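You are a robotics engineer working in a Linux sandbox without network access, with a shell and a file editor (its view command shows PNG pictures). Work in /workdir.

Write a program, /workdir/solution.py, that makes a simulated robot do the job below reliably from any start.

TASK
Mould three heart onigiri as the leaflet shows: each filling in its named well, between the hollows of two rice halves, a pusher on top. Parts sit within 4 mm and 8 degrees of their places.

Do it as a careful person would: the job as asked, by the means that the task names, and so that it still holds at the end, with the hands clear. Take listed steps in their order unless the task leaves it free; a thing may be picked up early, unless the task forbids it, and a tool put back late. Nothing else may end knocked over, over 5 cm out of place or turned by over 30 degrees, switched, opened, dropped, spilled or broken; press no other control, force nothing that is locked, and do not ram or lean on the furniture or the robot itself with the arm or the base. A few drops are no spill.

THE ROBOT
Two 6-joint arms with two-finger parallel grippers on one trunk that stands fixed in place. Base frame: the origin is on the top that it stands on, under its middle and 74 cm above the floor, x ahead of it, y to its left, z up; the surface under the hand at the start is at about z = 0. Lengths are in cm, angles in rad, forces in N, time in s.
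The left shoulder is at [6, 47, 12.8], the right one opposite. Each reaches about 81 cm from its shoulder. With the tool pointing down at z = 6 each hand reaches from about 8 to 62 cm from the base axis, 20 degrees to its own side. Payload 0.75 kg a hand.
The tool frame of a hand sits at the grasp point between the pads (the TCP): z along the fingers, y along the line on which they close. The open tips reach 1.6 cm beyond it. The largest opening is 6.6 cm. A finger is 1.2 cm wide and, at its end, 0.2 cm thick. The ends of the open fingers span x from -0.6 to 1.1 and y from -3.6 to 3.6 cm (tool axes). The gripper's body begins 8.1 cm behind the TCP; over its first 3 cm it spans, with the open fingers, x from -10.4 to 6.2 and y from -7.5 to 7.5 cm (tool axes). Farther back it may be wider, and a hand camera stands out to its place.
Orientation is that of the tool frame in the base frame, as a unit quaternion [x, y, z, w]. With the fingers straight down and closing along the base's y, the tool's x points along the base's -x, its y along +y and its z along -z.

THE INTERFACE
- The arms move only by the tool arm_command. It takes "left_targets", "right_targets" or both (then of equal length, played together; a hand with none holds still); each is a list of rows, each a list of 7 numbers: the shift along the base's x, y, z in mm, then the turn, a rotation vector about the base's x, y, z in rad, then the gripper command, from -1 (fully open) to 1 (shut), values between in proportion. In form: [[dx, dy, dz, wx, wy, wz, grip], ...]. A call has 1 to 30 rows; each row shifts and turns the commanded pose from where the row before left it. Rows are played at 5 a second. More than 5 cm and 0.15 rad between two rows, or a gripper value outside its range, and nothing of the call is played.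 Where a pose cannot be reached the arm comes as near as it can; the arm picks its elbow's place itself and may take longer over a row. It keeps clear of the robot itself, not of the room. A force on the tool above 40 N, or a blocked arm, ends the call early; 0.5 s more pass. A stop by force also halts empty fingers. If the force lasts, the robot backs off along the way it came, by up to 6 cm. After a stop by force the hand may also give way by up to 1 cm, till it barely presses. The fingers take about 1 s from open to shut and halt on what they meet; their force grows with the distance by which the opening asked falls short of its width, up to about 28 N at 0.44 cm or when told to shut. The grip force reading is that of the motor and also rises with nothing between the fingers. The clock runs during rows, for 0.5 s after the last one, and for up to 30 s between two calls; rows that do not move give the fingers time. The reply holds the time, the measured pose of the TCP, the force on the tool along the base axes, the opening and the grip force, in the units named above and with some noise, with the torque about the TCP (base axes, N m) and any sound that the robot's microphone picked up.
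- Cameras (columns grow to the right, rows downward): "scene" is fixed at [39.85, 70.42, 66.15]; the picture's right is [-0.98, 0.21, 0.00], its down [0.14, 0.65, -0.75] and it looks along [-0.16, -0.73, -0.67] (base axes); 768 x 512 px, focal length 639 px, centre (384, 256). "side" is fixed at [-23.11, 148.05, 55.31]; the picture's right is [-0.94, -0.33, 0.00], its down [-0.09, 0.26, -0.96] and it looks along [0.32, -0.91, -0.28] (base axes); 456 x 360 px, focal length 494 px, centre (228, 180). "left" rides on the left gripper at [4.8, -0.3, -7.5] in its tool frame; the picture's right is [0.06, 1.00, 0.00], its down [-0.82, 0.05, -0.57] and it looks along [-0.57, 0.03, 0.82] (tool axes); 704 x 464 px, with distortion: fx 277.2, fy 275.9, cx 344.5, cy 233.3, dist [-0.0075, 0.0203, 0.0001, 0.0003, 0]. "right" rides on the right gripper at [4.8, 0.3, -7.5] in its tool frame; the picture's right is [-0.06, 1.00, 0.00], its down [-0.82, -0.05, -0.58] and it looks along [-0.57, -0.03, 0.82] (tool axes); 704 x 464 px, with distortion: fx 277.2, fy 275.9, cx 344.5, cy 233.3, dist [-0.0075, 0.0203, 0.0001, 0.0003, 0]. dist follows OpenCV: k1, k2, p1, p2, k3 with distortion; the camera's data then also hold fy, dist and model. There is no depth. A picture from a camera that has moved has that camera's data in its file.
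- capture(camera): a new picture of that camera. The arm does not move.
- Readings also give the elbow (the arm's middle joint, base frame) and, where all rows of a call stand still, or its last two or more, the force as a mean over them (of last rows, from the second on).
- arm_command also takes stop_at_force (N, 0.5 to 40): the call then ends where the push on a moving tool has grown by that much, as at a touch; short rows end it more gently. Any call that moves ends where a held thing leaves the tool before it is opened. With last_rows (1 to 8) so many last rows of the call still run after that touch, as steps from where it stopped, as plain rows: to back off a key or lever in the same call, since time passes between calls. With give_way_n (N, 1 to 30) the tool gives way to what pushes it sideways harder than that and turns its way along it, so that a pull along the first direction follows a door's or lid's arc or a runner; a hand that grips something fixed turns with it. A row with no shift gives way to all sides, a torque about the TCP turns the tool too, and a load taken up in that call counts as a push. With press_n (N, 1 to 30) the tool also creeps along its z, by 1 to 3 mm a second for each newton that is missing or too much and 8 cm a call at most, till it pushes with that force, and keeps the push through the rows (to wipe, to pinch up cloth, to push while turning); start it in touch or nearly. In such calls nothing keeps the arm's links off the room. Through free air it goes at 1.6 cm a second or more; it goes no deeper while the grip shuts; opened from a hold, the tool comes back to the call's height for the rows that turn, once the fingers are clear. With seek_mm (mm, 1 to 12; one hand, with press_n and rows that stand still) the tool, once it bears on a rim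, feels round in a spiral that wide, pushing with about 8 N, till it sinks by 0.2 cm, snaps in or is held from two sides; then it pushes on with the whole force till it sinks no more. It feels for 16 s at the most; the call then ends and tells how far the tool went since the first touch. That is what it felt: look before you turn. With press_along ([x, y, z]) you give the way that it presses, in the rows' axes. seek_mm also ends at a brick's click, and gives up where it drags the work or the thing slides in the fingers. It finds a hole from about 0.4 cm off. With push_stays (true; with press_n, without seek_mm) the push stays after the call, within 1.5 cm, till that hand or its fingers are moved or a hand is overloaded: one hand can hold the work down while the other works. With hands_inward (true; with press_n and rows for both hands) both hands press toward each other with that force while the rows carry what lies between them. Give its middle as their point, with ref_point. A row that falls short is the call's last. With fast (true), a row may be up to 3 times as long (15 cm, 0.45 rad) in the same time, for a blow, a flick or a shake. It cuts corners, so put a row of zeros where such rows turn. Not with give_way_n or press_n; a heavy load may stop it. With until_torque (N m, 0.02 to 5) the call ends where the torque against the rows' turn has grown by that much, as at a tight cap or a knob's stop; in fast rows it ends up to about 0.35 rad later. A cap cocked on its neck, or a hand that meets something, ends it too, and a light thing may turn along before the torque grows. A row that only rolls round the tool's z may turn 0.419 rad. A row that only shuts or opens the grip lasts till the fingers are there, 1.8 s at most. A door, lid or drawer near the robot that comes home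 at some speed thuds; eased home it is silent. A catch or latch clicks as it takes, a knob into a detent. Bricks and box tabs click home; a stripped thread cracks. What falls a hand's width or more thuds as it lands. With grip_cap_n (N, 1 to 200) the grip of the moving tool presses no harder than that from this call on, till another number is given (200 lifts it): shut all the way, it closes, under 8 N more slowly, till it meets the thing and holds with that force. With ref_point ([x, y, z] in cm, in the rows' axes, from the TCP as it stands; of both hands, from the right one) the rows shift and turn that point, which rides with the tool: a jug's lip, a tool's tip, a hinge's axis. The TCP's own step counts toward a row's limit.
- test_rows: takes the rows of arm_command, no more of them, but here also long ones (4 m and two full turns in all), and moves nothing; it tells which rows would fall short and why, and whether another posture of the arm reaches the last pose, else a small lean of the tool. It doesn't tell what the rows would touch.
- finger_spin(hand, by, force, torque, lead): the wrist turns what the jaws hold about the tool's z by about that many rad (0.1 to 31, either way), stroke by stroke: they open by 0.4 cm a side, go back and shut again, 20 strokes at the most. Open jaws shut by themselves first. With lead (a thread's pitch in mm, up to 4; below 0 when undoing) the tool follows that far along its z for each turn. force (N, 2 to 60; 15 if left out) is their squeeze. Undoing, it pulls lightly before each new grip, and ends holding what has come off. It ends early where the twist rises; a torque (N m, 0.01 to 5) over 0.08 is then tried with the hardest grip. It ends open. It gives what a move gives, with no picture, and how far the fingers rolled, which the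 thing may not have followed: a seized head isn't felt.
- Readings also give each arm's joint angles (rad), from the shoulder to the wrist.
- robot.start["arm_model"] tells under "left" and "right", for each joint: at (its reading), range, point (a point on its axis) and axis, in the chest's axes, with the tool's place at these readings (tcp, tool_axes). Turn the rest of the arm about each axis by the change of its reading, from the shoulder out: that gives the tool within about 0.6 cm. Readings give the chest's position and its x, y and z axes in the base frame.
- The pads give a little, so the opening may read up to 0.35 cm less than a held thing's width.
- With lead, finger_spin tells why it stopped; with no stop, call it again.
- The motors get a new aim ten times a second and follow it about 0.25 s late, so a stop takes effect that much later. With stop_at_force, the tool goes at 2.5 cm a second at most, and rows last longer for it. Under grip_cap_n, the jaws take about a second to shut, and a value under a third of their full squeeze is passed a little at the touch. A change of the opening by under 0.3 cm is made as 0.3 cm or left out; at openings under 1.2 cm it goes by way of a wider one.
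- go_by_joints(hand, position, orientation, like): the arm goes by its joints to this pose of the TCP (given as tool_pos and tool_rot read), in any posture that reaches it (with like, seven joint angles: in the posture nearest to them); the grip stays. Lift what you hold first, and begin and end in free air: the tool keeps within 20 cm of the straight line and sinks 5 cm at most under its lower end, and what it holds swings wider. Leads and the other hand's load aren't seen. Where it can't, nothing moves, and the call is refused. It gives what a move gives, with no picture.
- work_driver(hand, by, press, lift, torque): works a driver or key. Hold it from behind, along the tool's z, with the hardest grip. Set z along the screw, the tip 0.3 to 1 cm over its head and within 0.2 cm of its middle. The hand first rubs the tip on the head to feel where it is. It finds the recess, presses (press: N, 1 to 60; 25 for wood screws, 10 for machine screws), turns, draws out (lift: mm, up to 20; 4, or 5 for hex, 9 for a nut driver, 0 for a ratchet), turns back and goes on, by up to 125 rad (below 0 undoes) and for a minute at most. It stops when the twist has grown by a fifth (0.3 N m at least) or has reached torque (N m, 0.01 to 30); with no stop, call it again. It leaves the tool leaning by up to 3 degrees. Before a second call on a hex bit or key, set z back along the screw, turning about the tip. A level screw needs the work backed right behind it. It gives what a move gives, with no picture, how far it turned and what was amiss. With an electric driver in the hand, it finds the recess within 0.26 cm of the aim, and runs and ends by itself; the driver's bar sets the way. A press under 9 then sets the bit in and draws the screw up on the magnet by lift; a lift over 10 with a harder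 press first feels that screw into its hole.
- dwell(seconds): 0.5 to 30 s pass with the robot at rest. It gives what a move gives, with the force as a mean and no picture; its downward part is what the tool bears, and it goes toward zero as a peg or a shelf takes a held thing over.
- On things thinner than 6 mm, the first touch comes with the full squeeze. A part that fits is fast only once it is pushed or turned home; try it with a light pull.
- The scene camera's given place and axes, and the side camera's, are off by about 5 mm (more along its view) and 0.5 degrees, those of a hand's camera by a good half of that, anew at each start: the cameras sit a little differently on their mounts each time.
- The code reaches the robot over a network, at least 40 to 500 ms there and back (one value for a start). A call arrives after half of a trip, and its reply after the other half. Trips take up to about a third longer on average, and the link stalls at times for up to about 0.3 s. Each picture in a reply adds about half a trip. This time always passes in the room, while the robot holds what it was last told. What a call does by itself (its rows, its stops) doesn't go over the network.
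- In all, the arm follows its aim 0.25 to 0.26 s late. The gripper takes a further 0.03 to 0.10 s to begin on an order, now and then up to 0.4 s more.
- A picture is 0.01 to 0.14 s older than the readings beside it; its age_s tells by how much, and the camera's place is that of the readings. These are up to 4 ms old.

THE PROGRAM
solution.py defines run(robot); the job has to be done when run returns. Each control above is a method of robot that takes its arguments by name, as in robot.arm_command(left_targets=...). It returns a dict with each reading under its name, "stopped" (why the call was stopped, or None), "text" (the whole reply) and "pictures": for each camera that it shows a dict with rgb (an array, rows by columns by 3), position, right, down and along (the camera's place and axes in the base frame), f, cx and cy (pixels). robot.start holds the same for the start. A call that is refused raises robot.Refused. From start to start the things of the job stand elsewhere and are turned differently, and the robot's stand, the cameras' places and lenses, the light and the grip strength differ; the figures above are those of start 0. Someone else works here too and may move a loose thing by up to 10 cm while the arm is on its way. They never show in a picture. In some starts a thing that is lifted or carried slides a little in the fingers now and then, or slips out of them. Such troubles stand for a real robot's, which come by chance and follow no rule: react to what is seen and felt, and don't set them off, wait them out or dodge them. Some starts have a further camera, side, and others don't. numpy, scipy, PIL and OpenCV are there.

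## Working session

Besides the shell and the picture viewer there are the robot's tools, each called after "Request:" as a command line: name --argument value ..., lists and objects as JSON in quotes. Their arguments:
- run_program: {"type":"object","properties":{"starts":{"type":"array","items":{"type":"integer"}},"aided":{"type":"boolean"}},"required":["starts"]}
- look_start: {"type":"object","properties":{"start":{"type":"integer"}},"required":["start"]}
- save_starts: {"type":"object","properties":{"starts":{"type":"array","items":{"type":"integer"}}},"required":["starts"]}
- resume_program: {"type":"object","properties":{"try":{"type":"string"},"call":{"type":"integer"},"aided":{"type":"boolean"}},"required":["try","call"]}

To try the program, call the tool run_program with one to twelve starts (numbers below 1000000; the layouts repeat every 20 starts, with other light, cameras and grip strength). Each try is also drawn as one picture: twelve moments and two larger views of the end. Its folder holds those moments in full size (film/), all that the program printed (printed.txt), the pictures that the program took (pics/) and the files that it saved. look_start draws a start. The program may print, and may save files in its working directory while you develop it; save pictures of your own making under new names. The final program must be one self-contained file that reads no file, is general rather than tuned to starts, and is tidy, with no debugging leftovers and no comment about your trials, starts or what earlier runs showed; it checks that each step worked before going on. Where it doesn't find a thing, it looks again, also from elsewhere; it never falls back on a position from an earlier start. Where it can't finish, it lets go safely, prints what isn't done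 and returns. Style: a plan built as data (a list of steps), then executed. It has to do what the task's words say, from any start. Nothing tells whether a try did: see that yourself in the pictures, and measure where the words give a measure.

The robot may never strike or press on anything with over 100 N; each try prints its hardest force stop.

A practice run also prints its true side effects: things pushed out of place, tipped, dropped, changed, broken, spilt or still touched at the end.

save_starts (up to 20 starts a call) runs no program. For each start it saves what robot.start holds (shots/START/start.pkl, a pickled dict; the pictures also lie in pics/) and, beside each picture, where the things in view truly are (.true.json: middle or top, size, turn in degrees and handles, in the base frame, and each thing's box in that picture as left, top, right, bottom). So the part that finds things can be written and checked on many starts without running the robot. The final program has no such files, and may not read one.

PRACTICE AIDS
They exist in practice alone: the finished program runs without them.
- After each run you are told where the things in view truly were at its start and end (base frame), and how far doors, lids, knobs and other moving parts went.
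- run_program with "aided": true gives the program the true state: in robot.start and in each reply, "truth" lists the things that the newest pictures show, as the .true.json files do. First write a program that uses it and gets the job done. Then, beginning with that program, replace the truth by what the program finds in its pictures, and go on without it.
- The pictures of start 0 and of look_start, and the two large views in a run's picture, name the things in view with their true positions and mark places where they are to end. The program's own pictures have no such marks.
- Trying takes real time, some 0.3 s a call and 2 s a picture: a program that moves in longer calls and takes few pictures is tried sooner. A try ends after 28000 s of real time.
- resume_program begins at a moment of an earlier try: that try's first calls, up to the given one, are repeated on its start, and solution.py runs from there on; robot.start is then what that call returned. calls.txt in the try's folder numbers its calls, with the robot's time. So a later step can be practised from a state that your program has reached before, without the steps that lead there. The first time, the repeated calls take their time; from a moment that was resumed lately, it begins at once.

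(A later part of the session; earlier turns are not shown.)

```bash
cd /workdir && cat src/h_job.py
```

```text
# ---------------------------------------------------------------- the job

Step = namedtuple("Step", "part well side seat")
Grasp = namedtuple("Grasp", "part pose width heading")

UPPER_SEAT = WELL_FLOOR + RICE_HEIGHT
PLAN = ([Step("lower half", well, "left", WELL_FLOOR) for well in WELLS]
        + [Step(well, well, "right", UPPER_SEAT - HOLLOW_DEPTH) for well in WELLS]
        + [Step("upper half", well, "left", UPPER_SEAT) for well in WELLS]
        + [Step("pusher", well, "right", UPPER_SEAT + RICE_HEIGHT) for well in WELLS])

SOUGHT = {"left": [RICE], "right": [PUSHER, *FILLINGS.values()]}
STATIONS = [(32, 4), (34, 20), (34, 36), (24, 28), (42, 28), (34, 48), (24, 10), (42, 10), (32, -6)]
NEWLY_FOUND = np.array([1.5, 1.5, 0.1, 0, 0, 0.2])
NUDGED = np.array([0.15, 0.15, 0, 0, 0, 0.04])
ASTRAY = np.array([0, 0, 0.25, 0, 0, 0])
SEATING = np.array([0.2, 0.2, 0.3, 0.08, 0.08, 0.05])
SLIDES = lattice((-0.9, 0.9, 61), (0, 0, 1), (-0.6, 0.9, 51))
TILTS = deg(np.arange(5, 41, 5))
SEEN, SIGHT_RANGE, ATTEMPTS = 0.48, 45, 7
SEATED, ASKEW, ABSENT = "seated", "askew", "absent"


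def name_of(view, thing):
    """Tells the halves apart by the shade of the hollow, and the fillings by their colour."""
    if thing.shape is RICE:
        hollow = view.mean("pale", thing, circle(0.7)[0] + Z * RICE_HEIGHT)
        around = view.mean("pale", thing, 0.72 * heart()[0] + Z * RICE_HEIGHT)
        return "lower half" if hollow < 0.91 * around else "upper half"
    if thing.shape.kind == "filling":
        return max(FILLINGS, key=lambda name: view.mean(name, thing, circle(0.4)[0] + Z))
    return thing.shape.kind


def rice_seating(view, well, seat):
    """Judges a half by how pale its top should look, and by whether the well's wall is bare."""
    def paleness(points):
        pixels = view.pixels(apply(well, points))
        return sample(view.cues["white"], pixels)[sample(view.clear, pixels) > 1]

    top = np.vstack([share * heart()[0] for share in (0.6, 0.7, 0.8)]) + Z * (seat + 1.5)
    wall = heart(MOUTH - 0.1, Z * RIM)[0]
    behind = view.pixels(apply(well, heart(0.3, Z * (seat + 1.4))[0]))
    wall = paleness(wall[depth_inside(behind, view.pixels(apply(well, wall))) < 0])
    lip = paleness(heart(MOUTH, Z * RIM)[0])
    view = view.through(apply(well, heart(MOUTH - 0.1, Z * RIM)[0]))
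    top = paleness(top)
    if min(len(top), len(lip)) < 20:
        raise Trouble("the well is not in view")
    pink, level = np.percentile(lip, 25), np.median(top)
    if np.sum(wall - pink > 0.3) > 5:
        return ASKEW
    if level - pink < (0.08 if seat == WELL_FLOOR else 0.3):
        return ABSENT
    return SEATED if np.mean(abs(top - level) < 0.22) > 0.65 else ASKEW


def hollow_in(view, well):
    """Where in its well, which leaves it some play, a lower half has come to lie."""
    half = Thing("lower half", RICE_IN_WELL, raised(well, WELL_FLOOR))
    view = view.through(apply(well, heart(MOUTH, Z * RIM)[0]))
    view.fit([half], [half.pose], np.diag(np.r_[np.zeros(6), NUDGED]) ** 2, [])
    return np.clip(apply(inverse(well), half.at) * [1, 1, 0], -0.2, 0.2)


def filling_seating(view, well, seat, name):
    """Judges a filling by where its colour stands out from the rice."""
    part = Thing(name, FILLINGS[name], raised(well, seat))
    view = view.through(apply(well, heart(MOUTH, Z * RIM)[0]))
    view.search(part, [], 2, 0)
    view.fit([part], [part.pose], np.diag(np.r_[np.zeros(6), SEATING]) ** 2, [])
    own, around = (sample(view.rgb, view.pixels(apply(part.pose, ring))).mean(0)
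                   for ring in (circle(0.4)[0] + Z * 1.3, circle(1.25)[0] + Z * 0.8))
    if (own - around) @ HUES[name] < 0.17 * around.mean():
        return ABSENT
    return SEATED if length((part.at - well[:3, 3])[:2]) < 0.7 else ASKEW


def pusher_seating(view, well, seat):
    """Judges a pusher by its outline; the like outline of bare rice lies much deeper."""
    part = Thing("pusher", PUSHER, raised(well, seat))
    view.fit([part], [part.pose], np.diag(np.r_[np.zeros(6), SEATING]) ** 2, [])
    miss = gap(part.pose, raised(well, seat))
    if miss[2] < -0.6:
        return ABSENT
    level = max(length(miss[:2]), miss[2]) < 0.4 and length(miss[3:]) < deg(8)
    return SEATED if level and part.support > 0.7 else ASKEW


class Hold:
    """A part between the fingers: where it came from, and how it lies in the tool frame."""

    def __init__(self, arm, view, part):
        self.arm, self.part, self.width, self.origin = arm, part, arm.opening, part.pose
        points, self.normals = view.trace(part)
        self.points = apply(inverse(view.tool), points)
        self.pose = self.gripped = inverse(view.tool) @ part.pose

    def tool_for(self, pose):
        return pose @ inverse(self.pose)

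    def check(self, view):
        """Makes sure that the part is still held, and follows it where it has slid."""
        if abs(self.arm.opening - self.width) > 0.5:
            raise Trouble(f"the {self.part} has slipped out")
        slides = SLIDES @ view.tool[:3, :3].T
        scores = view.sharpness(apply(view.tool, self.points), self.normals, slides)
        costs = (0.04 * (length(slides) > 0.01) + 0.4 * length(slides[:, :2])
                 + np.maximum(0.3 * slides[:, 2], -0.05 * slides[:, 2]))
        self.pose = frame(SLIDES[np.argmax(scores - costs)]) @ self.gripped
        self.part.pose = view.tool @ self.pose


class Job:
    def __init__(self, robot, plan):
        self.robot, self.steps, self.belief = robot, list(plan), Belief()
        self.arms = {side: Arm(robot, side, self.belief) for side in SOUGHT}
        self.mould, self.loose, self.seated, self.hold = None, [], [], None
        self.hollows, self.troubled = {}, False

    def obstacles(self, *but):
        things = list(self.loose)
        if self.mould:
            things += [self.mould] + [Thing(part.name, part.shape, self.mould.pose @ part.pose)
                                      for part in self.seated]
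        return [thing for thing in things if thing not in but]

    def forget(self, thing):
        self.belief.forget(thing)
        if thing is self.mould:
            self.mould = None
        else:
            self.loose.remove(thing)

    def learn(self, arm, view):
        """Learns from the known things that should be in view; returns those that are missing."""
        held = [self.hold.part] if self.hold else []
        solids, expected = view.solids(self.obstacles() + held), []
        for thing in self.obstacles():
            if thing is self.mould or thing in self.loose and thing.shape in SOUGHT[arm.side]:
                view.outline(thing, solids)
                near = length(thing.at - view.camera[:3, 3]) < SIGHT_RANGE
                if near and thing.shown > (0.12 if thing is self.mould else 0.3):
                    expected.append(thing)
        found = self.belief.learn(arm, view, expected, self.obstacles(*expected) + held, SEEN)
        return [thing for thing in expected if thing not in found]

    def sight(self, arm, wanted):
        """Takes a picture to correct what is known, and makes sure that a thing is still there."""
        view = arm.look()
        if self.hold:
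            self.hold.check(view)
        if wanted in self.learn(arm, view):
            self.forget(wanted)
            raise Trouble(f"the {wanted} is not where it was")
        return view

    def discover(self, arm, view, shape):
        """Adds the things of that shape which the picture shows and which are not yet known."""
        floor, radius, needed = (0, 6, 0.5) if shape is MOULD else (TRAY_FLOOR, shape.radius, 0.88)
        for x, y, _ in view.spots(shape, self.obstacles()):
            thing = Thing(shape.kind, shape, upright(x, y, floor, 0))
            view.search(thing, self.obstacles(), radius, np.pi)
            view.outline(thing, view.solids(self.obstacles()))
            thing.name = name_of(view, thing)
            if (thing.shown < needed or length(thing.at - view.camera[:3, 3]) > SIGHT_RANGE
                    or FILLINGS.get(thing.name, shape) is not shape):
                continue
            spread = NEWLY_FOUND + ASTRAY * self.troubled
            self.belief.loosen(thing, spread * [1, 1, floor > 0, 1, 1, 1])
            if not self.belief.learn(arm, view, [thing], self.obstacles(), needed):
                self.belief.forget(thing)
            elif shape is MOULD:
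                self.mould = thing
                return
            else:
                thing.name = name_of(view, thing)
                self.loose.append(thing)

    def take_stock(self, arm, view):
        for thing in self.learn(arm, view):
            if thing.shown > 0.6:
                self.forget(thing)
        if not self.mould:
            self.discover(arm, view, MOULD)
        for shape in SOUGHT[arm.side] if self.mould else ():
            self.discover(arm, view, shape)

    def travel(self, arm, goal, *but):
        top = max([RIM] + [part.at[2] + part.shape.height for part in self.seated])
        below = -(arm.tool[2, :3] @ self.hold.pose[:3, 3]) if self.hold else TIP[2]
        arm.travel(goal, top + below + 2, self.obstacles(*but))

    def park(self, arm):
        self.travel(arm, frame((25, 42 * arm.outward, 18), pointing(np.pi, 0)))

    def overlook(self, arm, x, y, z):
        """Brings the hand's camera straight over a place."""
        axes = pointing(-arm.outward * np.pi / 2, deg(30))
        self.travel(arm, arm.within_reach(frame((x, y, z), axes)))

    def lacks(self, step):
        """Whether fewer parts of the step's sort are known than the steps to come will use."""
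        return (sum(thing.name == step.part for thing in self.loose)
                < sum(later.part == step.part for later in self.steps))

    def survey(self, arm, step):
        """Looks over the table from one station after the other, until nothing is lacking."""
        for count, (x, y) in enumerate(STATIONS, start=1):
            self.overlook(arm, x, y * arm.outward, 24)
            self.take_stock(arm, arm.look())
            if count > 1 and self.mould and not self.lacks(step):
                break
        if not self.mould:
            raise Trouble("the mould is not to be found")

    def well(self, step, height=0.0, spin=0.0):
        """The step's place in the mould; for a filling, that is over the lower half's hollow."""
        x, y, _ = WELLS[step.well] + self.hollows.get(step.part, 0)
        return self.mould.pose @ upright(x, y, height, spin)

    def picking_cost(self, arm, part, pose):
        """How hard it is to take a part with this grip, and the hand's roll there."""
        others, tool = self.obstacles(part), part.pose @ pose
        beside = distance_to(others, apply(tool, fingers(HANDLING[part.shape.kind].opening)))
        return arm.strain(tool, others) + 10 * max(0.8 - beside, 0), arm.posture_for(tool)[5]

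    def placing_cost(self, arm, step, pose, opening):
        """How hard it is to put a part into its well with this grip, and the hand's roll there."""
        release = release_height(pose, opening, step.seat)
        tools = [self.well(step, height) @ pose for height in (release, RIM + 1.5)]
        strain = max(arm.strain(tool, self.obstacles()) for tool in tools)
        return strain + 4 * (release - step.seat), arm.posture_for(tools[0])[5]

    def choose(self, arm, step):
        """The part and the grip that are easiest both on the tray and at the well."""
        best, least = None, np.inf
        parts = [thing for thing in self.loose if thing.name == step.part]
        if not parts:
            raise Trouble(f"no {step.part} is to be found")
        pinches, tips, _, _, release = HANDLING[parts[0].shape.kind]
        same = np.eye(len(pinches), dtype=bool) | (step.part in FILLINGS)
        for tilt in TILTS:
            poses = [grip_pose(pinch, tilt, tips) for pinch in pinches]
            placing = np.array([self.placing_cost(arm, step, pose, pinch.width + release)
                                for pinch, pose in zip(pinches, poses)])
            placing[:, 0] += np.array([pinch.cost for pinch in pinches]) + (tilt / 0.35) ** 2
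            for part in parts if placing[:, 0].min() < least else ():
                picking = np.array([self.picking_cost(arm, part, pose) for pose in poses])
                rolls = abs(picking[:, 1:] - placing[:, 1])
                costs = np.where(same, picking[:, :1] + placing[:, 0] + rolls / 3, np.inf)
                i, k = np.unravel_index(costs.argmin(), costs.shape)
                if costs[i, k] < least:
                    best = Grasp(part, poses[i], pinches[i].width, pinches[k].heading)
                    least = costs[i, k]
        if best is None:
            raise Trouble(f"no grip brings the {step.part} to the {step.well} well")
        return best

    def home_in(self, arm, goal, thing, leeway):
        """Moves and looks in turn until the tool is seen to be at a goal that follows a thing."""
        for _ in range(4):
            arm.settle(goal(), 3)
            self.sight(arm, thing)
            if arm.is_at(goal(), leeway):
                return
        if not arm.is_at(goal(), 4):
            raise Trouble(f"the {arm.side} hand does not come to its place at the {thing}")

    def pick(self, arm, grasp):
        part, pose, handling = grasp.part, grasp.pose, HANDLING[grasp.part.shape.kind]

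        def goal(up=0.0):
            return raised(part.pose @ pose, up)

        arm.set_opening(handling.opening)
        self.travel(arm, goal(8), part)
        self.sight(arm, part)
        arm.settle(goal(2.2))
        view = self.sight(arm, part)
        if part.name in FILLINGS:
            spin = upright(0, 0, 0, view.best_spin(part))
            part.pose, pose = part.pose @ spin, inverse(spin) @ pose
            self.belief.loosen(part, NUDGED)
            self.learn(arm, view)
        arm.settle(goal(1.2))
        self.home_in(arm, goal, part, 2)
        arm.squeeze(handling.force)
        if abs(arm.opening - grasp.width) > 0.5:
            raise Trouble(f"the fingers did not get the {part}")
        across = arm.tool[:3, 1] * [1, 1, 0]
        part.shift(np.r_[across * (across @ (arm.tool - goal())[:3, 3]), 0, 0, 0])
        self.belief.loosen(part, NUDGED)
        self.hold = Hold(arm, self.sight(arm, part), part)
        self.forget(part)
        arm.settle(raised(arm.tool, 2.5))
        self.hold.check(arm.look())

    def place(self, arm, step, heading):
        hold, mould = self.hold, self.mould
        opening = hold.width + HANDLING[hold.part.shape.kind].release
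        spin = heading - heading_of(inverse(hold.pose)) if step.part in FILLINGS else 0

        def goal(height):
            return hold.tool_for(self.well(step, height, spin))

        def release():
            well = mould.pose @ frame(WELLS[step.well])
            return release_height(inverse(well) @ goal(0), opening, step.seat)

        def approach(height):
            return arm.swung(goal(min(release() + 0.7, RIM)), height)

        over, ahead = goal(RIM + 5), arc(*[heading_of(goal(0))] * 2, 1)[0]
        vantages = {back: arm.within_reach(frame(-back * ahead) @ over) for back in (5, 2.5, 0)}
        back = min(vantages, key=lambda k: arm.strain(vantages[k], self.obstacles()) - 0.8 * k)
        self.travel(arm, vantages[back])
        self.belief.loosen(mould, NUDGED / 2)
        self.sight(arm, mould)
        arm.settle(arm.swung(goal(RIM), 2))
        self.sight(arm, mould)
        arm.settle(approach(1.15))
        self.home_in(arm, lambda: approach(0.55), mould, 1.5)
        arm.settle(approach(-0.12))
        self.home_in(arm, lambda: goal(release()), mould, 1.2)
        arm.set_opening(opening)
        self.hold = None
        arm.settle(arm.within_reach(raised(arm.tool, RIM + 4 - release())))
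        arm.set_opening(WIDE_OPEN)

    def seating(self, arm, step):
        """Looks whether the step's part is in its well as it should be."""
        view = self.sight(arm, self.mould)
        if step.part in FILLINGS:
            return filling_seating(view, self.well(step), step.seat, step.part)
        if step.part == "lower half":
            self.hollows[step.well] = hollow_in(view, self.well(step))
        judge = pusher_seating if step.part == "pusher" else rice_seating
        return judge(view, self.well(step), step.seat)

    def put_back(self, arm):
        """Sets the held part down where it came from."""
        hold = self.hold
        if arm.tool[2, 3] < 12:
            arm.settle(arm.within_reach(raised(arm.tool, 3)))
        self.travel(arm, hold.tool_for(raised(hold.origin, 4)))
        view = arm.look()
        hold.check(view)
        self.learn(arm, view)
        for height in (1, 0.15):
            arm.settle(hold.tool_for(raised(hold.origin, height)), 2)

    def let_go(self, arm):
        """Leaves the hand empty, open and above everything."""
        try:
            if self.hold and abs(arm.opening - self.hold.width) < 0.5:
                self.put_back(arm)
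        except Trouble as trouble:
            print(trouble)
        self.hold = None
        if arm.grip == 1 and arm.opening > 0.8:
            arm.set_opening(arm.opening + 0.45)
        arm.settle(arm.within_reach(raised(arm.tool, max(12 - arm.tool[2, 3], 0))))
        arm.set_opening(WIDE_OPEN)

    def perform(self, step):
        """Carries out one step, starting anew after any trouble; returns how the part lies."""
        arm, fetched = self.arms[step.side], False
        for attempt in range(ATTEMPTS):
            try:
                if attempt:
                    self.let_go(arm)
                if fetched:
                    if not self.mould:
                        self.survey(arm, step)
                    self.overlook(arm, *self.well(step)[:2, 3] + (0, 1.5 * arm.outward), 12.5)
                    seating = self.seating(arm, step)
                    if seating != ABSENT:
                        return seating
                    fetched = False
                if attempt or not self.mould or self.lacks(step):
                    self.survey(arm, step)
                grasp = self.choose(arm, step)
                self.pick(arm, grasp)
                fetched = True
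                self.place(arm, step, grasp.heading)
                if self.seating(arm, step) == SEATED:
                    return SEATED
                print(f"the {step.part} in the {step.well} well needs a second look")
            except Trouble as trouble:
                print(trouble)
                self.troubled = True
        return ABSENT

    def withdraw(self, arm):
        for _ in range(2):
            try:
                self.let_go(arm)
                return self.park(arm)
            except Trouble as trouble:
                print(trouble)

    def carry_out(self):
        for arm in self.arms.values():
            arm.view_of(self.robot.start["pictures"][arm.side])
        working = self.arms["right"]
        while self.steps:
            step = self.steps[0]
            if step.side != working.side:
                self.withdraw(working)
                working = self.arms[step.side]
            seating = self.perform(step)
            if seating != SEATED:
                print(f"the {step.part} is {seating} in the {step.well} well")
                break
            place = frame(WELLS[step.well] + Z * step.seat)
            self.seated.append(Thing(step.part, SHAPES[step.part], place))
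            self.steps.pop(0)
        self.withdraw(working)
        for step in self.steps:
            print(f"not done: {step.part} into the {step.well} well")


def run(robot):
    Job(robot, PLAN).carry_out()
```

```bash
cd /workdir && cat src/a_geometry.py src/b_shapes.py src/d_chain.py src/e_hand.py
```

```text
"""Mould three heart onigiri: lower rice halves, fillings, upper rice halves, pushers.

Lengths are in cm and angles in rad unless a name says degrees. Poses are 4 x 4 matrices.
"""
from collections import namedtuple
from copy import copy

import cv2
import numpy as np
from scipy.spatial.transform import Rotation

X, Y, Z = np.eye(3)
deg = np.radians


# ---------------------------------------------------------------- geometry

def frame(origin=(0, 0, 0), axes=None):
    pose = np.eye(4)
    pose[:3, 3] = origin
    if axes is not None:
        pose[:3, :3] = axes
    return pose


def turn(vector):
    return cv2.Rodrigues(np.asarray(vector, float))[0]


def upright(x, y, z, yaw):
    return frame((x, y, z), turn(Z * yaw))


def inverse(pose):
    return frame(-pose[:3, 3] @ pose[:3, :3], pose[:3, :3].T)


def apply(pose, points):
    return np.asarray(points) @ pose[:3, :3].T + pose[:3, 3]


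def gap(goal, pose):
    """The shift and the rotation vector, in base axes, that take pose to goal."""
    spin = Rotation.from_matrix(goal[:3, :3] @ pose[:3, :3].T).as_rotvec()
    return np.r_[goal[:3, 3] - pose[:3, 3], spin]


def moved(pose, step):
    return frame(pose[:3, 3] + step[:3], turn(step[3:]) @ pose[:3, :3])


def raised(pose, height):
    return frame(Z * height) @ pose


def yaw_of(pose):
    return np.arctan2(pose[1, 0] - pose[0, 1], pose[0, 0] + pose[1, 1])


def tilt_of(pose):
    return np.arccos(np.clip(pose[2, 2], -1, 1))


def length(vectors):
    return np.linalg.norm(vectors, axis=-1)


def unit(vectors):
    return vectors / np.maximum(length(vectors), 1e-9)[..., None]


def angle_about(axis, start, end):
    start, end = start - axis * (axis @ start), end - axis * (axis @ end)
    return np.arctan2(axis @ np.cross(start, end), start @ end)


def angle_between(a, b):
    return np.arccos(np.clip(unit(a) @ unit(b), -1, 1))


def wrapped(angle):
    return (angle + np.pi) % (2 * np.pi) - np.pi


def lattice(*spans):
    ticks = [np.linspace(low, high, count) for low, high, count in spans]
    return np.stack(np.meshgrid(*ticks), -1).reshape(-1, 3)


def depth_inside(hull_of, points):
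    """How far each 2D point lies inside the convex hull of others; below 0 outside."""
    hull = cv2.convexHull(np.float32(hull_of))[:, 0]
    sides = unit(np.roll(hull, -1, axis=0) - hull)
    inward = np.c_[-sides[:, 1], sides[:, 0]]
    return (points @ inward.T - (hull * inward).sum(1)).min(1)


# ---------------------------------------------------------------- the things and their shapes

def arc(start, end, count):
    angles = start + (end - start) * (np.arange(count) + 0.5) / count
    return np.c_[np.cos(angles), np.sin(angles), np.zeros(count)]


def circle(radius, y=0.0, count=36):
    normals = arc(0, 2 * np.pi, count)
    return normals * radius + Y * y, normals


def rounded_box(width, depth, radius):
    points, normals = [], []
    for k in range(4):
        a, b = (width / 2, depth / 2) if k % 2 == 0 else (depth / 2, width / 2)
        side = X * a + Y * np.linspace(radius - b, b - radius, int(3 * b))[:, None]
        corner = arc(0, np.pi / 2, 5)
        quarter = turn(Z * k * np.pi / 2)
        points.append(np.vstack([side, [a - radius, b - radius, 0] + radius * corner]) @ quarter.T)
        normals.append(np.vstack([np.tile(X, (len(side), 1)), corner]) @ quarter.T)
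    return np.vstack(points), np.vstack(normals)


LOBE, LOBE_RADIUS = np.array([1.25, 0.96, 0]), 1.44
POINT, POINT_RADIUS = np.array([0, -2.1, 0]), 0.3
FLANK = (np.arctan2(*(LOBE - POINT)[1::-1]) - np.pi / 2
         - np.arcsin((LOBE_RADIUS - POINT_RADIUS) / length(LOBE - POINT)))


def heart(grow=0.0, centre=(0, 0, 0)):
    """Points and outward normals of the heart, its lobes towards +y, grown all round."""
    big, small = LOBE_RADIUS + grow, POINT_RADIUS + grow
    point, flank = arc(-np.pi / 2, FLANK, 2), arc(FLANK, FLANK, 13)
    lobe = arc(FLANK, np.pi - np.arccos(LOBE[0] / big) - 0.1, 18)
    straight = np.linspace(POINT + small * flank[0], LOBE + big * flank[0], len(flank))
    points = np.vstack([POINT + small * point, straight, LOBE + big * lobe])
    normals = np.vstack([point, flank, lobe])
    mirror = np.array([-1, 1, 1])
    return (np.vstack([points, points[::-1] * mirror]) + centre,
            np.vstack([normals, normals[::-1] * mirror]))


class Contour:
    """An outline swept through rings of (growth, height), with the cue that shows its edge."""

    def __init__(self, outline, rings, cue=None, roughness=0.02):
        points, self.normals = outline
        self.rings = np.array([points + grow * self.normals + Z * z for grow, z in rings])
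        self.cue, self.roughness = cue, roughness


Shape = namedtuple("Shape", "kind contours radius height")


def lump(cue, radius, flare):
    """A filling; its radius, and how that grows with height, are Fourier series of the angle."""
    angles = np.linspace(0, 2 * np.pi, 48, endpoint=False)
    waves = np.array([wave(k * angles) for k in range(5) for wave in (np.cos, np.sin)])
    waves = np.delete(waves, 1, axis=0).T
    points = (waves @ radius)[:, None] * np.c_[waves[:, 1:3], 0 * angles]
    normals = unit(np.cross(np.roll(points, -1, axis=0) - np.roll(points, 1, axis=0), Z))
    rings = [(grow + (z - 0.8) * (waves[:, :3] @ flare)[:, None], z)
             for grow, z in [(-0.23, 0.15), (0, 0.5), (0, 0.9), (-0.13, 1.25), (-0.4, 1.5)]]
    return Shape("filling", [Contour((points, normals), rings, cue, 0.06)], 0.85, 1.6)


TRAY_FLOOR, TRAY_RIM, WELL_FLOOR, RIM = 0.4, 1.3, 1.0, 5.1
RICE_HEIGHT, HOLLOW_DEPTH = 1.6, 0.8
LIP, MOUTH = 0.43, 0.3
WELLS = {name: np.array([7.39 * k, 0.745, 0])
         for k, name in enumerate(("plum", "salmon", "kelp"), start=-1)}

MOULD = Shape("mould",
              [Contour(rounded_box(23.16, 10.35, 1.4), [(0, 0), (0, WELL_FLOOR)], "pink")]
              + [Contour(heart(LIP, at), [(0, RIM)], "lip") for at in WELLS.values()]
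              + [Contour(heart(MOUTH, at), [(0, RIM)], "mouth") for at in WELLS.values()]
              + [Contour(heart(LIP, at), [(0.1, WELL_FLOOR), (0.05, RIM)]) for at in WELLS.values()],
              11.0, RIM)
RICE = Shape("rice", [Contour(heart(), [(0, 0.2), (0, 1.33)], "pale", 0.05)], 2.4, RICE_HEIGHT)
RICE_IN_WELL = RICE._replace(contours=[Contour(heart(-0.08), [(0, 1.33)], "pale", 0.05)])
PUSHER = Shape("pusher", [Contour(heart(0.01), [(0, 0.05), (0, 0.46)], "pale"),
                          Contour(circle(1.17, 0.04), [(0, 2.45), (0, 3.42)], "pale"),
                          Contour(circle(0.75), [(0, 0.4), (0, 2.4)])], 2.4, 3.6)
FILLINGS = {
    "plum": lump("plum", [0.8, -0.1, -0.07, -0.01, -0.1, 0.06, -0.05, 0, -0.02], [-0.09, 0.1, 0]),
    "salmon": lump("salmon", [0.83, 0.04, 0, 0.02, 0.04, -0.02, 0, 0, -0.04], [0.17, 0.11, 0.3]),
    "kelp": lump("kelp", [0.81, 0.02, -0.07, 0.03, 0.02, 0.03, -0.02, 0, 0.03], [0, -0.05, 0.16])}
SHAPES = {"lower half": RICE, "upper half": RICE, "pusher": PUSHER, **FILLINGS}


class Thing:
    """Something on the table; the origin of its pose lies under its middle.

    `shown` is the share of its outline that was in view when it was last looked for, and
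    `support` the share of that at which the picture had an edge.
    """

    def __init__(self, name, shape, pose):
        self.name, self.shape, self.pose = name, shape, pose
        self.shown, self.support = 0.0, 0.0

    def __str__(self):
        return self.name

    @property
    def at(self):
        return self.pose[:3, 3]

    def shift(self, step):
        self.pose = moved(self.pose, step)


# ---------------------------------------------------------------- kinematics

JOINTS = [0, 1, 3, 4, 5, 6]


class Chain:
    """The six joints of one arm: base, shoulder, elbow, forearm roll, wrist bend, hand roll."""

    def __init__(self, model, chest):
        self.home = np.array(model["at"])[JOINTS]
        self.limits = np.array(model["range"])[JOINTS].T
        self.points = apply(chest, np.array(model["point"])[JOINTS])
        self.axes = unit(np.array(model["axis"])[JOINTS]) @ chest[:3, :3].T
        axes = Rotation.from_matrix(np.array(model["tool_axes"]).T).as_matrix()
        self.tool = chest @ frame(model["tcp"], axes)
        self.shoulder, self.elbow, self.wrist = self.points[[1, 2, 4]]
        self.wrist_in_tool = apply(inverse(self.tool), self.wrist)

    def links(self, posture):
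        pose, poses = np.eye(4), []
        for axis, point, angle in zip(self.axes, self.points, posture - self.home):
            spin = turn(axis * angle)
            pose = pose @ frame(point - spin @ point, spin)
            poses.append(pose)
        return poses

    def pose(self, posture):
        return self.links(posture)[-1] @ self.tool

    def jacobian(self, posture):
        links = self.links(posture)
        axes = np.array([link[:3, :3] @ axis for link, axis in zip(links, self.axes)])
        points = np.array([apply(link, point) for link, point in zip(links, self.points)])
        return np.c_[np.cross(axes, (links[-1] @ self.tool)[:3, 3] - points), axes].T

    def stretch(self, pose):
        """The wrist's distance from the shoulder with the tool at this pose."""
        return length(apply(pose, self.wrist_in_tool) - self.shoulder)

    def solve(self, pose):
        """The posture for a tool pose, with the elbow up and the wrist bent down."""
        base, shoulder, elbow, roll, bend, hand = self.axes
        upper, fore = self.shoulder - self.elbow, self.wrist - self.elbow
        reach, wanted = self.wrist - self.shoulder, apply(pose, self.wrist_in_tool) - self.shoulder
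        cosine = (upper @ upper + fore @ fore - wanted @ wanted) / (2 * length(upper) * length(fore))
        inner = angle_about(elbow, upper, fore)
        steps = [angle_about(base, reach, wanted), 0, np.arccos(np.clip(cosine, -1, 1))]
        steps[2] = np.sign(inner) * steps[2] - inner
        steps[1] = angle_about(shoulder, turn(elbow * steps[2]) @ fore - upper,
                               turn(-base * steps[0]) @ wanted)
        arm = turn(base * steps[0]) @ turn(shoulder * steps[1]) @ turn(elbow * steps[2])
        rest = arm.T @ pose[:3, :3] @ self.tool[:3, :3].T
        steps.append(angle_about(roll, hand, rest @ hand))
        rest = turn(-roll * steps[3]) @ rest
        steps.append(angle_about(bend, hand, rest @ hand))
        steps.append(angle_about(hand, bend, turn(-bend * steps[4]) @ rest @ bend))
        return wrapped(self.home + steps)

    def slack(self, posture):
        """How far the nearest joint is from the end of its range."""
        return min((posture - self.limits[0]).min(), (self.limits[1] - posture).min())


# ---------------------------------------------------------------- the hand, its grips and its room

HAND_BODY = np.vstack([lattice((-10.4, 6.2, 8), (-3, 3, 3), (-12, -8.1, 2)),
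                       lattice((-4, 3, 3), (-7.5, 7.5, 7), (-11, -8.1, 2)),
                       lattice((-2.5, 2, 2), (-6, 6, 5), (-6, -4, 2)),
                       lattice((-3.5, 3.5, 2), (-3.5, 3.5, 2), (-23, -14, 3))])
TIP, PAD = np.array([-0.22, 0, 1.8]), np.array([0.2, 0, 1.55])
WIDE_OPEN, STRETCH = 6.6, 58.5
LEAFLET_FOOT, LEAFLET_LEAN, LEAFLET_SPAN = 50.0, 0.56, (-29, 25)
POLE = np.array([0, 2])


def fingers(opening):
    """Points along the outer edges of both fingers, in the tool frame."""
    up = np.linspace(0, 3.6, 25)
    return np.vstack([np.c_[x, sign * (opening / 2 + 0.17 + 0.47 * up), TIP[2] - up]
                      for sign in (-1, 1) for x in (-0.22 - 0.38 * up, 0.83 + 0.19 * up)])


def pointing(heading, tilt):
    """Tool axes with the camera towards the heading and the tips leaning that way."""
    return turn(Z * heading) @ turn(-Y * tilt) @ np.diag([1.0, -1.0, -1.0])


def heading_of(pose):
    return np.arctan2(-pose[0, 1], pose[1, 1]) + np.pi


def distance_to(things, points):
    """How near any of the points comes to any of the things."""
    nearest = np.inf
    for thing in things:
        local = apply(inverse(thing.pose), points)
        if thing.shape is MOULD:
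            aside = length(np.maximum(abs(local - WELLS["salmon"])[:, :2] - (10.7, 3.1), 0))
        else:
            aside = np.maximum(length(local[:, :2]) - 1.2 * thing.shape.radius, 0)
        above = np.maximum(local[:, 2] - thing.shape.height, 0)
        nearest = min(nearest, np.hypot(aside, above).min())
    return nearest


def room_around(pose, things):
    """The free space round the hand's body: to the trays, leaflet, camera pole and things."""
    points = apply(pose, HAND_BODY)
    x, y, z = points.T
    leaflet = np.maximum((LEAFLET_FOOT + LEAFLET_LEAN * z - x) / np.hypot(1, LEAFLET_LEAN),
                         np.maximum(LEAFLET_SPAN[0] - y, y - LEAFLET_SPAN[1]) + 1.5)
    return min(z.min() - TRAY_RIM, leaflet.min(), length(points[:, :2] - POLE).min() - 7,
               distance_to(things, points))


Pinch = namedtuple("Pinch", "centre heading width cost")
Handling = namedtuple("Handling", "pinches tips opening force release")


def heart_pinches():
    normal = arc(FLANK, FLANK, 1)[0]
    half = LOBE[0] * normal[0]
    centre = LOBE * [-1, 1, 1] + half * normal
    flanks = [Pinch(centre * [sign, 1, 1], sign * FLANK + side, 2 * (half + LOBE_RADIUS), 0)
              for sign in (1, -1) for side in (np.pi / 2, -np.pi / 2)]
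    return flanks + [Pinch(np.zeros(3), heading, 4.7, 2) for heading in (0, np.pi)]


def round_pinches(width):
    return [Pinch(np.zeros(3), deg(heading), width, 0) for heading in range(0, 360, 15)]


HANDLING = {"rice": Handling(heart_pinches(), 0.72, WIDE_OPEN, 4, 0.7),
            "filling": Handling(round_pinches(1.7), 0.6, 3.6, 3, 0.45),
            "pusher": Handling(round_pinches(2.35), 1.9, 4.6, 10, 0.7)}


def grip_pose(pinch, tilt, tips):
    """The tool's pose in the frame of the part that it pinches with its tips at that height."""
    axes = pointing(pinch.heading, tilt)
    x, y, _ = pinch.centre - axes @ PAD
    return frame((x, y, tips - axes[2] @ TIP), axes)


def release_height(grip, opening, seat):
    """How low a held part gets over its seat in a well before the fingers near the mould."""
    points = apply(grip, fingers(opening))
    wall, outward = heart(MOUTH - 0.12)
    nearest = length(points[:, None, :2] - wall[:, :2]).argmin(1)
    inside = ((wall[nearest] - points) * outward[nearest]).sum(1) > 0
    floor = np.where(inside, WELL_FLOOR + RICE_HEIGHT, RIM)
    return max(seat + 0.1, (floor + 0.2 - points[:, 2]).max())
```

```bash
cd /workdir && cat src/f_arm.py src/g_belief.py src/z_debug.py
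```

```text
# ---------------------------------------------------------------- one arm

class Trouble(Exception):
    """A move or a check did not go as it should."""


SAG = np.array([0, 0.021, 0.011, 0, 0, 0])
PLAY = np.array([0.005, 0.039, 0.016, 0.004, 0.006, 0.006])
SCATTER = np.array([0.0017, 0.003, 0.003, 0.003, 0.003, 0.003])
JOINT_CHOICES = np.array(list(np.ndindex(2, 2, 2, 2, 2, 2)))
TOLERANCE = np.array([0.06, 0.06, 0.11, deg(1.2), deg(1.2), deg(1.0)])
JOINT_ERRORS = deg([0.7, 0.7, 0.5, 2.2, 2.0, 3.0])
BASE_ERRORS = np.r_[0.5, 0.3, 0.2, deg([0.5, 0.4, 0.2])]
HAND_ERRORS = np.r_[0.1, 0.1, 0.2, deg([0.3, 0.3, 0.3])]
PASSING_ERRORS = np.r_[0.06, 0.06, 0.05, deg([0.25, 0.25, 0.2])]


def glide(start, goal, spin=0.0):
    """Poses from start to goal that turn about the vertical by spin on the way."""
    step = gap(frame(goal[:3, 3], turn(-Z * spin) @ goal[:3, :3]), start)
    count = int(max(length(step[:3]) / 3.5, (length(step[3:]) + abs(spin)) / 0.125)) + 1
    return [moved(moved(start, step * k / count), np.r_[0, 0, 0, Z * spin * k / count])
            for k in range(1, count + 1)]


class Lag:
    """A Kalman filter on each joint's sag and play, by which it comes to rest off its aim."""

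    def __init__(self):
        self.terms = np.c_[SAG, PLAY / 2]
        self.variance = np.array([np.diag([0.01, 0.001 + 0.07 * play]) ** 2 for play in PLAY])

    def expected(self, way):
        return self.terms[:, 0] - way * self.terms[:, 1]

    def learn(self, lag, way, driven, travel):
        self.variance[:, 0, 0] += (0.02 * travel) ** 2 + 0.0012 ** 2
        slope = np.c_[np.ones(6), -way] * driven[:, None]
        spread = np.einsum("jab,jb->ja", self.variance, slope)
        gain = spread / ((slope * spread).sum(1) + SCATTER ** 2)[:, None]
        self.terms += gain * (lag - self.expected(way))[:, None]
        self.variance -= gain[:, :, None] * spread[:, None]


class Error:
    """Six numbers by which an arm differs from its model."""

    def __init__(self, belief, spread):
        self.value = np.zeros(6)
        belief.loosen(self, spread)

    def shift(self, step):
        self.value = self.value + step


class Arm:
    """Steers one arm joint by joint, so that each joint's sag and play can be made up for.

    `posture` is what the motors read and `aim` what they were last told. The tool truly lies
    elsewhere, by errors in the joints, the base and the hand, and one that passes with the
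    posture; the pictures tell them.
    """

    def __init__(self, robot, side, belief):
        self.robot, self.side, self.belief = robot, side, belief
        start = robot.start
        axes = Rotation.from_matrix(np.array(start["chest axes"]).T).as_matrix()
        self.chain = Chain(start["arm_model"][side], frame(start["chest position"], axes))
        self.posture, self.aim = self.chain.home, self.chain.home - SAG
        self.lag, self.way, self.last_seen = Lag(), np.zeros(6), self.posture
        self.joints, self.base, self.hand, self.passing = (
            Error(belief, spread)
            for spread in (JOINT_ERRORS, BASE_ERRORS, HAND_ERRORS, PASSING_ERRORS))
        self.nominal_mount = inverse(self.chain.tool) @ camera_pose(start["pictures"][side])
        self.mount, self.mount_support = self.nominal_mount, 0.0
        self.grip, self.opening = -1.0, start[side + "_grip_width"]
        self.outward = np.sign(self.chain.shoulder[1])

    def ends(self):
        """What the errors add before and after the chain of joints."""
        foot = frame(self.chain.points[0])
        return (moved(foot, self.base.value) @ inverse(foot),
                moved(frame(), self.hand.value + self.passing.value))

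    @property
    def tool(self):
        base, hand = self.ends()
        return base @ self.chain.pose(self.posture + self.joints.value) @ hand

    def error_slopes(self):
        """How the tool moves with each of the errors."""
        tool, base = self.tool, np.eye(6)
        base[:3, 3:] = np.cross(np.eye(3), tool[:3, 3] - self.chain.points[0]).T
        hand = np.kron(np.eye(2), tool[:3, :3])
        return {self.joints: self.chain.jacobian(self.posture + self.joints.value),
                self.base: base, self.hand: hand, self.passing: hand}

    def chain_end(self, pose):
        base, hand = self.ends()
        return inverse(base) @ pose @ inverse(hand)

    def posture_for(self, pose):
        return self.chain.solve(self.chain_end(pose)) - self.joints.value

    def within_reach(self, pose):
        """The pose, drawn level towards the shoulder as far as the arm's reach needs."""
        wrist = apply(self.chain_end(pose), self.chain.wrist_in_tool) - self.chain.shoulder
        excess = length(wrist[:2]) - np.sqrt(max(STRETCH ** 2 - wrist[2] ** 2, 0))
        return frame(-unit(wrist * [1, 1, 0]) * max(excess, 0)) @ pose

    def strain(self, pose, things):
        """0 for an easy pose, rising as reach, joint range or room run out, infinite beyond."""
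        posture = self.posture_for(pose)
        reserves = np.array([(STRETCH + 0.4 - self.chain.stretch(self.chain_end(pose))) / 5.5,
                             (self.chain.slack(posture) - 0.06) / 0.32,
                             (posture[4] - 0.25) / 0.35, (room_around(pose, things) - 1) / 2])
        return np.inf if reserves.min() < 0 else 4 * np.sum(np.maximum(1 - reserves, 0) ** 2)

    def read(self, reply):
        """Takes the readings; the tool's place is read more finely than the joints are."""
        posture = np.array(reply[self.side + "_joint angles"])[JOINTS]
        miss = reply[self.side + "_tool_pos"] - self.chain.pose(posture)[:3, 3]
        self.posture = posture + np.linalg.pinv(self.chain.jacobian(posture)[:3]) @ miss
        self.opening = reply[self.side + "_grip_width"]

    def send(self, aims, **options):
        """Plays the postures as rows."""
        rows = []
        for aim in aims:
            size = gap(self.chain.pose(aim), self.chain.pose(self.aim))
            count = int(max(length(size[:3]) / 4.7, length(size[3:]) / 0.143)) + 1
            poses = [self.chain.pose(q) for q in np.linspace(self.aim, aim, count + 1)]
            rows += [[*(gap(b, a) * [10, 10, 10, 1, 1, 1]).tolist(), self.grip]
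                     for a, b in zip(poses, poses[1:])]
            self.aim = aim
        for first in range(0, len(rows), 30):
            options[self.side + "_targets"] = rows[first:first + 30]
            reply = self.robot.arm_command(**options)
            self.read(reply)
            if reply["stopped"]:
                self.aim, self.lag, self.way = self.posture, Lag(), np.zeros(6)
                raise Trouble(f"the {self.side} arm stopped: {reply['stopped']}")

    def follow(self, postures):
        """Moves through the postures, each joint led by its sag and half its play."""
        before, reached, aims = self.posture, self.posture, [self.aim]
        for posture in postures:
            moving = abs(posture - reached) > 0.0007
            self.way = np.where(moving, np.sign(posture - reached), self.way)
            reached = np.where(moving, posture, reached)
            aims.append(np.where(moving, posture - self.lag.expected(self.way), aims[-1]))
        self.send(aims[1:] + aims[-1:])
        travel = length(self.posture - before)
        self.lag.learn(self.posture - self.aim, self.way, reached != before, travel)

    def step_to(self, goal):
        """The joints' step to a pose; those joints rest that would scatter more than they mend."""
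        posture = self.posture_for(goal)
        whole = posture - self.posture
        if self.chain.slack(posture) < 0.02 or abs(whole).max() > 1:
            raise Trouble(f"the {self.side} arm is at the end of its range")
        jacobian = self.chain.jacobian(posture) / TOLERANCE[:, None]
        steps = JOINT_CHOICES * (np.linalg.pinv(jacobian * JOINT_CHOICES[:, None]) @ jacobian @ whole)
        scatter = JOINT_CHOICES * (SCATTER + 0.07 * PLAY * (steps * self.way < 0))
        misses = (length((steps - whole) @ jacobian.T) ** 2
                  + 0.4 * (length(scatter * length(jacobian.T)) ** 2 + JOINT_CHOICES.any(1)))
        return steps[misses.argmin()]

    def is_at(self, goal, leeway=1.0):
        """Whether the tool is within so many tolerances of a pose, or as near as it will get."""
        return (abs(gap(goal, self.tool)) < leeway * TOLERANCE).all() or not self.step_to(goal).any()

    def settle(self, goal, tries=1):
        """Brings the tool to a pose nearby."""
        for _ in range(tries):
            if self.is_at(goal):
                return
            count = int(length(gap(goal, self.tool)[:3]) / 1.2) + 1
            self.follow(self.posture + np.linspace(0, self.step_to(goal), count + 1)[1:])

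    def swung(self, pose, height):
        """The pose raised by the shoulder alone, from where the tool comes down most truly."""
        posture = self.posture_for(pose) + self.joints.value
        slope = self.chain.jacobian(posture)[:, 1]
        return moved(pose, slope * height / slope[2])

    def routes(self, goal, height):
        """Ways up to that height, across and down, which turn the hand at different places."""
        start = self.tool
        up, over = (raised(pose, max(height - pose[2, 3], 0)) for pose in (start, goal))
        by_joints = ((self.posture_for(over) - self.posture) * self.chain.axes[:, 2])[[0, 5]].sum()
        spin = by_joints + wrapped(heading_of(goal) - heading_of(start) - by_joints)
        hub = np.array([30, 24 * self.outward, max(up[2, 3], over[2, 3])])
        for place in (None, up[:3, 3], over[:3, 3], hub):
            first, last = (pose if place is None else frame(place, pose[:3, :3])
                           for pose in (up, over))
            route = (glide(start, up) + glide(up, first) + glide(first, last, spin)
                     + glide(last, over) + glide(over, goal))
            yield [self.within_reach(pose) for pose in route]

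    def travel(self, goal, height, things):
        """Goes to a far pose by the easiest route; what the hand holds stays level."""
        best, least, start = None, np.inf, self.tool
        for route in self.routes(goal, height):
            postures = np.array([self.posture] + [self.posture_for(pose) for pose in route])
            if len(route) / 30 < least and abs(np.diff(postures, axis=0)).max() < 0.6:
                away = [pose for pose in route if length(gap(pose, start)[:2]) > 2
                        or length(gap(pose, start)[3:]) > 0.1] or route[-1:]
                cost = len(route) / 30 + max(self.strain(pose, things) for pose in away)
                if cost < least:
                    best, least = postures, cost
        if best is None:
            raise Trouble(f"the {self.side} arm has no free way")
        self.follow(best[1:][np.r_[abs(np.diff(best[:-1], axis=0)).max(1) > 1e-4, True]])

    def set_opening(self, opening):
        grip = float(np.clip(1 - 2 * opening / WIDE_OPEN, -1, 1))
        if grip != self.grip:
            self.grip = grip
            self.send([self.aim] * 2)

    def squeeze(self, force):
        self.grip = 1.0
        self.send([self.aim] * 4, grip_cap_n=force)

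    def view_of(self, picture):
        """The picture as a view; the open fingers in it tell how the camera sits on the hand."""
        kept = np.exp(-0.05 - 2 * length(self.posture - self.last_seen))
        self.belief.loosen(self.passing, PASSING_ERRORS * np.sqrt(1 - kept ** 2), kept)
        self.passing.value, self.last_seen = kept * self.passing.value, self.posture
        if self.grip == -1 and self.mount_support < 0.9 and self.tool[2, 3] > 15:
            view = View(picture, self.tool, self.nominal_mount, self.opening)
            support = view.find_mount()
            if support > self.mount_support + 0.05:
                self.mount, self.mount_support = view.mount, support
        return View(picture, self.tool, self.mount, self.opening)

    def look(self):
        return self.view_of(self.robot.capture(camera=self.side)["pictures"][self.side])


# ---------------------------------------------------------------- what is known, and how surely

MISFIT = np.r_[0.03, 0.03, 0.05, deg([0.2, 0.2, 0.3])]


class Belief:
    """One Kalman filter on the arms' errors and the things' poses, six numbers for each."""

    def __init__(self):
        self.entries, self.covariance = [], np.zeros((0, 0))

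    def rows(self, entry):
        first = 6 * self.entries.index(entry)
        return slice(first, first + 6)

    def loosen(self, entry, spread, kept=1.0):
        """Makes an entry less sure by that spread, and keeps that share of its former doubt."""
        if entry not in self.entries:
            self.entries.append(entry)
            self.covariance = np.pad(self.covariance, (0, 6))
        rows = self.rows(entry)
        self.covariance[rows] *= kept
        self.covariance[:, rows] *= kept
        self.covariance[rows, rows] += np.diag(spread) ** 2

    def forget(self, entry):
        keep = np.delete(np.arange(len(self.covariance)), self.rows(entry))
        self.covariance = self.covariance[np.ix_(keep, keep)]
        self.entries.remove(entry)

    def slopes(self, arm, things):
        """How the poses of the tool and of the things follow from the entries."""
        slopes = np.zeros((1 + len(things), 6, len(self.covariance)))
        for error, block in arm.error_slopes().items():
            slopes[0, :, self.rows(error)] = block
        for k, thing in enumerate(things, start=1):
            slopes[k, :, self.rows(thing)] = np.eye(6)
        return slopes

    def doubt(self, arm, thing):
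        """The spread of a thing's place and of its turn, as seen from the hand."""
        hand, own = self.slopes(arm, [thing])
        relative = own - hand
        relative[:3] -= np.cross(hand[3:].T, thing.at - arm.tool[:3, 3]).T
        spread = np.sqrt(np.diag(relative @ self.covariance @ relative.T))
        return length(spread[:3]), spread[5]

    def learn(self, arm, view, things, others, needed):
        """Learns from the things that a picture shows as expected, and returns them."""
        starts = {thing: copy(thing) for thing in things}
        for thing, start in starts.items():
            place, yaw = self.doubt(arm, thing)
            if place > 0.01 * length(thing.at - view.camera[:3, 3]):
                view.search(start, [other for other in things + others if other is not thing],
                            min(2.5 * place, 3), min(2.5 * yaw, 0.3))
        while things:
            view.tool, fitted = arm.tool, [copy(starts[thing]) for thing in things]
            slopes = np.vstack(self.slopes(arm, things))
            shared = self.covariance @ slopes.T
            misfit = np.diag(np.r_[np.zeros(6), np.tile(MISFIT, len(things))]) ** 2
            pull, stiffness = view.fit(fitted, [thing.pose for thing in things],
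                                       slopes @ shared + misfit, others)
            for thing, result in zip(things, fitted):
                thing.support = result.support
            worst = min(things, key=lambda thing: thing.support)
            if worst.support >= needed:
                for entry, step in zip(self.entries, (shared @ pull).reshape(-1, 6)):
                    entry.shift(step)
                self.covariance -= shared @ stiffness @ shared.T
                self.covariance = (self.covariance + self.covariance.T) / 2
                break
            things = [thing for thing in things if thing is not worst]
        view.tool = arm.tool
        return things


# ================================================================ DEBUG
import pickle, time, traceback, sys
np.set_printoptions(precision=2, suppress=True, linewidth=200)
LOG = []
STATE = {'last': {}}
_print = print
def print(*a):
    n = STATE['robot'].n if 'robot' in STATE else 0
    _print(f"[{n}]", *a); LOG.append(dict(call='print', n=n, text=' '.join(map(str, a))))
def shape_of(n): return MOULD if 'mould' in n else None if 'tray' in n else RICE if 'rice' in n else PUSHER if 'pusher' in n else FILLINGS[n.split()[0]] if 'filling' in n else None
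class Spy:
    def __init__(s, robot):
        s.robot = robot; s.start = robot.start; s.Refused = robot.Refused; s.n = 0; s.t = 0; s.truth = robot.start.get('truth'); STATE['robot'] = s
        LOG.append(dict(call='start', n=0, start={k: v for k, v in robot.start.items() if k != 'pictures'}, pics={c: {k: v for k, v in p.items() if k != 'rgb'} for c, p in robot.start['pictures'].items()}))
    def __getattr__(s, name):
        def call(**kw):
            r = getattr(s.robot, name)(**kw); s.n += 1
            s.t = r.get('time_s', s.t)
            if r.get('truth'): s.truth = r['truth']
            f = sys._getframe(1); where = []
            while f and len(where) < 9:
                if f.f_code.co_name != 'new': where.append(f'{f.f_code.co_name}')
                f = f.f_back
            e = dict(n=s.n, call=name, kw=kw, where=where, t=s.t, r={k: v for k, v in r.items() if k != 'pictures'})
            if name == 'capture': e['pic'] = {k: v for k, v in r['pictures'][kw['camera']].items() if k != 'rgb'}; STATE['cap'] = e
            STATE['last'] = e
            LOG.append(e); return r
        return call
def snap(job):
    held = job.hold.part if job.hold else None
    ths = job.obstacles() + ([held] if held else [])
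    return [dict(name=t.name, kind=t.shape.kind, pose=t.pose.copy(), support=t.support, shown=t.shown, held=t is held) for t in ths]
def wrap(cls, name, after):
    old = getattr(cls, name)
    def new(self, *a, **k):
        r = None
        try:
            r = old(self, *a, **k); return r
        finally: after(self, r, *a, **k)
    setattr(cls, name, new)
def after_follow(arm, r, postures):
    STATE['last'].update(target=np.array(postures[-1]), posture=arm.posture.copy(), aim=arm.aim.copy(), lag=arm.lag.terms.copy(), way=arm.way.copy(), side=arm.side,
                   miss=gap(arm.chain.pose(arm.posture), arm.chain.pose(postures[-1])))
wrap(Arm, 'follow', after_follow)
def after_settle(arm, r, goal, *a): STATE['last'].setdefault('settled', gap(arm.tool, goal))
wrap(Arm, 'settle', after_settle)
def note(arm):
    job = STATE['job']
    STATE['cap'].update(things=snap(job), tool=arm.tool, mount=arm.mount, nominal=arm.nominal_mount, opening=arm.opening, side=arm.side, mount_support=arm.mount_support,
        errors=np.array([e.value for e in (arm.joints, arm.base, arm.hand, arm.passing)]), in_hand=job.hold.pose.copy() if job.hold else None, step=tuple(job.steps[0]) if job.steps else None)
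def after_look(arm, r): note(arm); STATE['cap']['before'] = dict(things=STATE['cap']['things'], tool=arm.tool)
wrap(Arm, 'look', after_look)
for nm in ('learn', 'take_stock'): wrap(Job, nm, lambda job, r, arm, *a, **k: note(arm))
def after_check(hold, r, view):
    note(hold.arm); last = getattr(hold, 'last', hold.gripped)
    if abs(last - hold.pose).max() > 0.05: print('   slid', (hold.pose - hold.gripped)[:3, 3])
    hold.last = hold.pose
wrap(Hold, 'check', after_check)
wrap(Job, '__init__', lambda job, r, *a: STATE.update(job=job))
def after_choose(job, g, arm, step):
    STATE['line'] = 't=%.0f %s>%s' % (job.robot.t, step.part, step.well) + ('' if g is None else ' h%.0f t%.0f' % (np.degrees(g.heading), 180 - np.degrees(tilt_of(g.pose))))
    LOG.append(dict(call='choose', n=job.robot.n, step=tuple(step), grasp=None if g is None else dict(pose=g.pose, heading=g.heading, part=g.part.pose.copy())))
wrap(Job, 'choose', after_choose)
def after_seating(job, r, arm, step, *a):
    T = job.robot.truth; line = STATE['line'] + ' ' + str(r)
    m = [t for t in T or [] if 'mould' in t['name']]
    if m:
        M = upright(*m[0]['centre'][:2], 0, deg(m[0]['yaw'])); got = []
        for t in T:
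            p = apply(inverse(M), t['centre']) - WELLS[step.well]
            if length(p[:2]) < 3 and shape_of(t['name']) not in (MOULD, None): got.append((p[2], ' | %s yaw %d tilt %d' % (p, round(np.degrees(wrapped(deg(t['yaw'] - m[0]['yaw'])))), t['tilt'])))
        if got: line += max(got)[1]
    LOG.append(dict(call='placed', n=job.robot.n, step=tuple(step), line=line, verdict=r))
    if STATE.get('verbose', True) or r != SEATED: print(line)
wrap(Job, 'seating', after_seating)
def run(robot):
    t0 = time.time()
    try: Job(Spy(robot), PLAN).carry_out()
    except Exception: traceback.print_exc(file=sys.stdout)
    pickle.dump(LOG, open('log.pkl', 'wb')); print('real %.0f sim %.0f' % (time.time() - t0, STATE['robot'].t))
```

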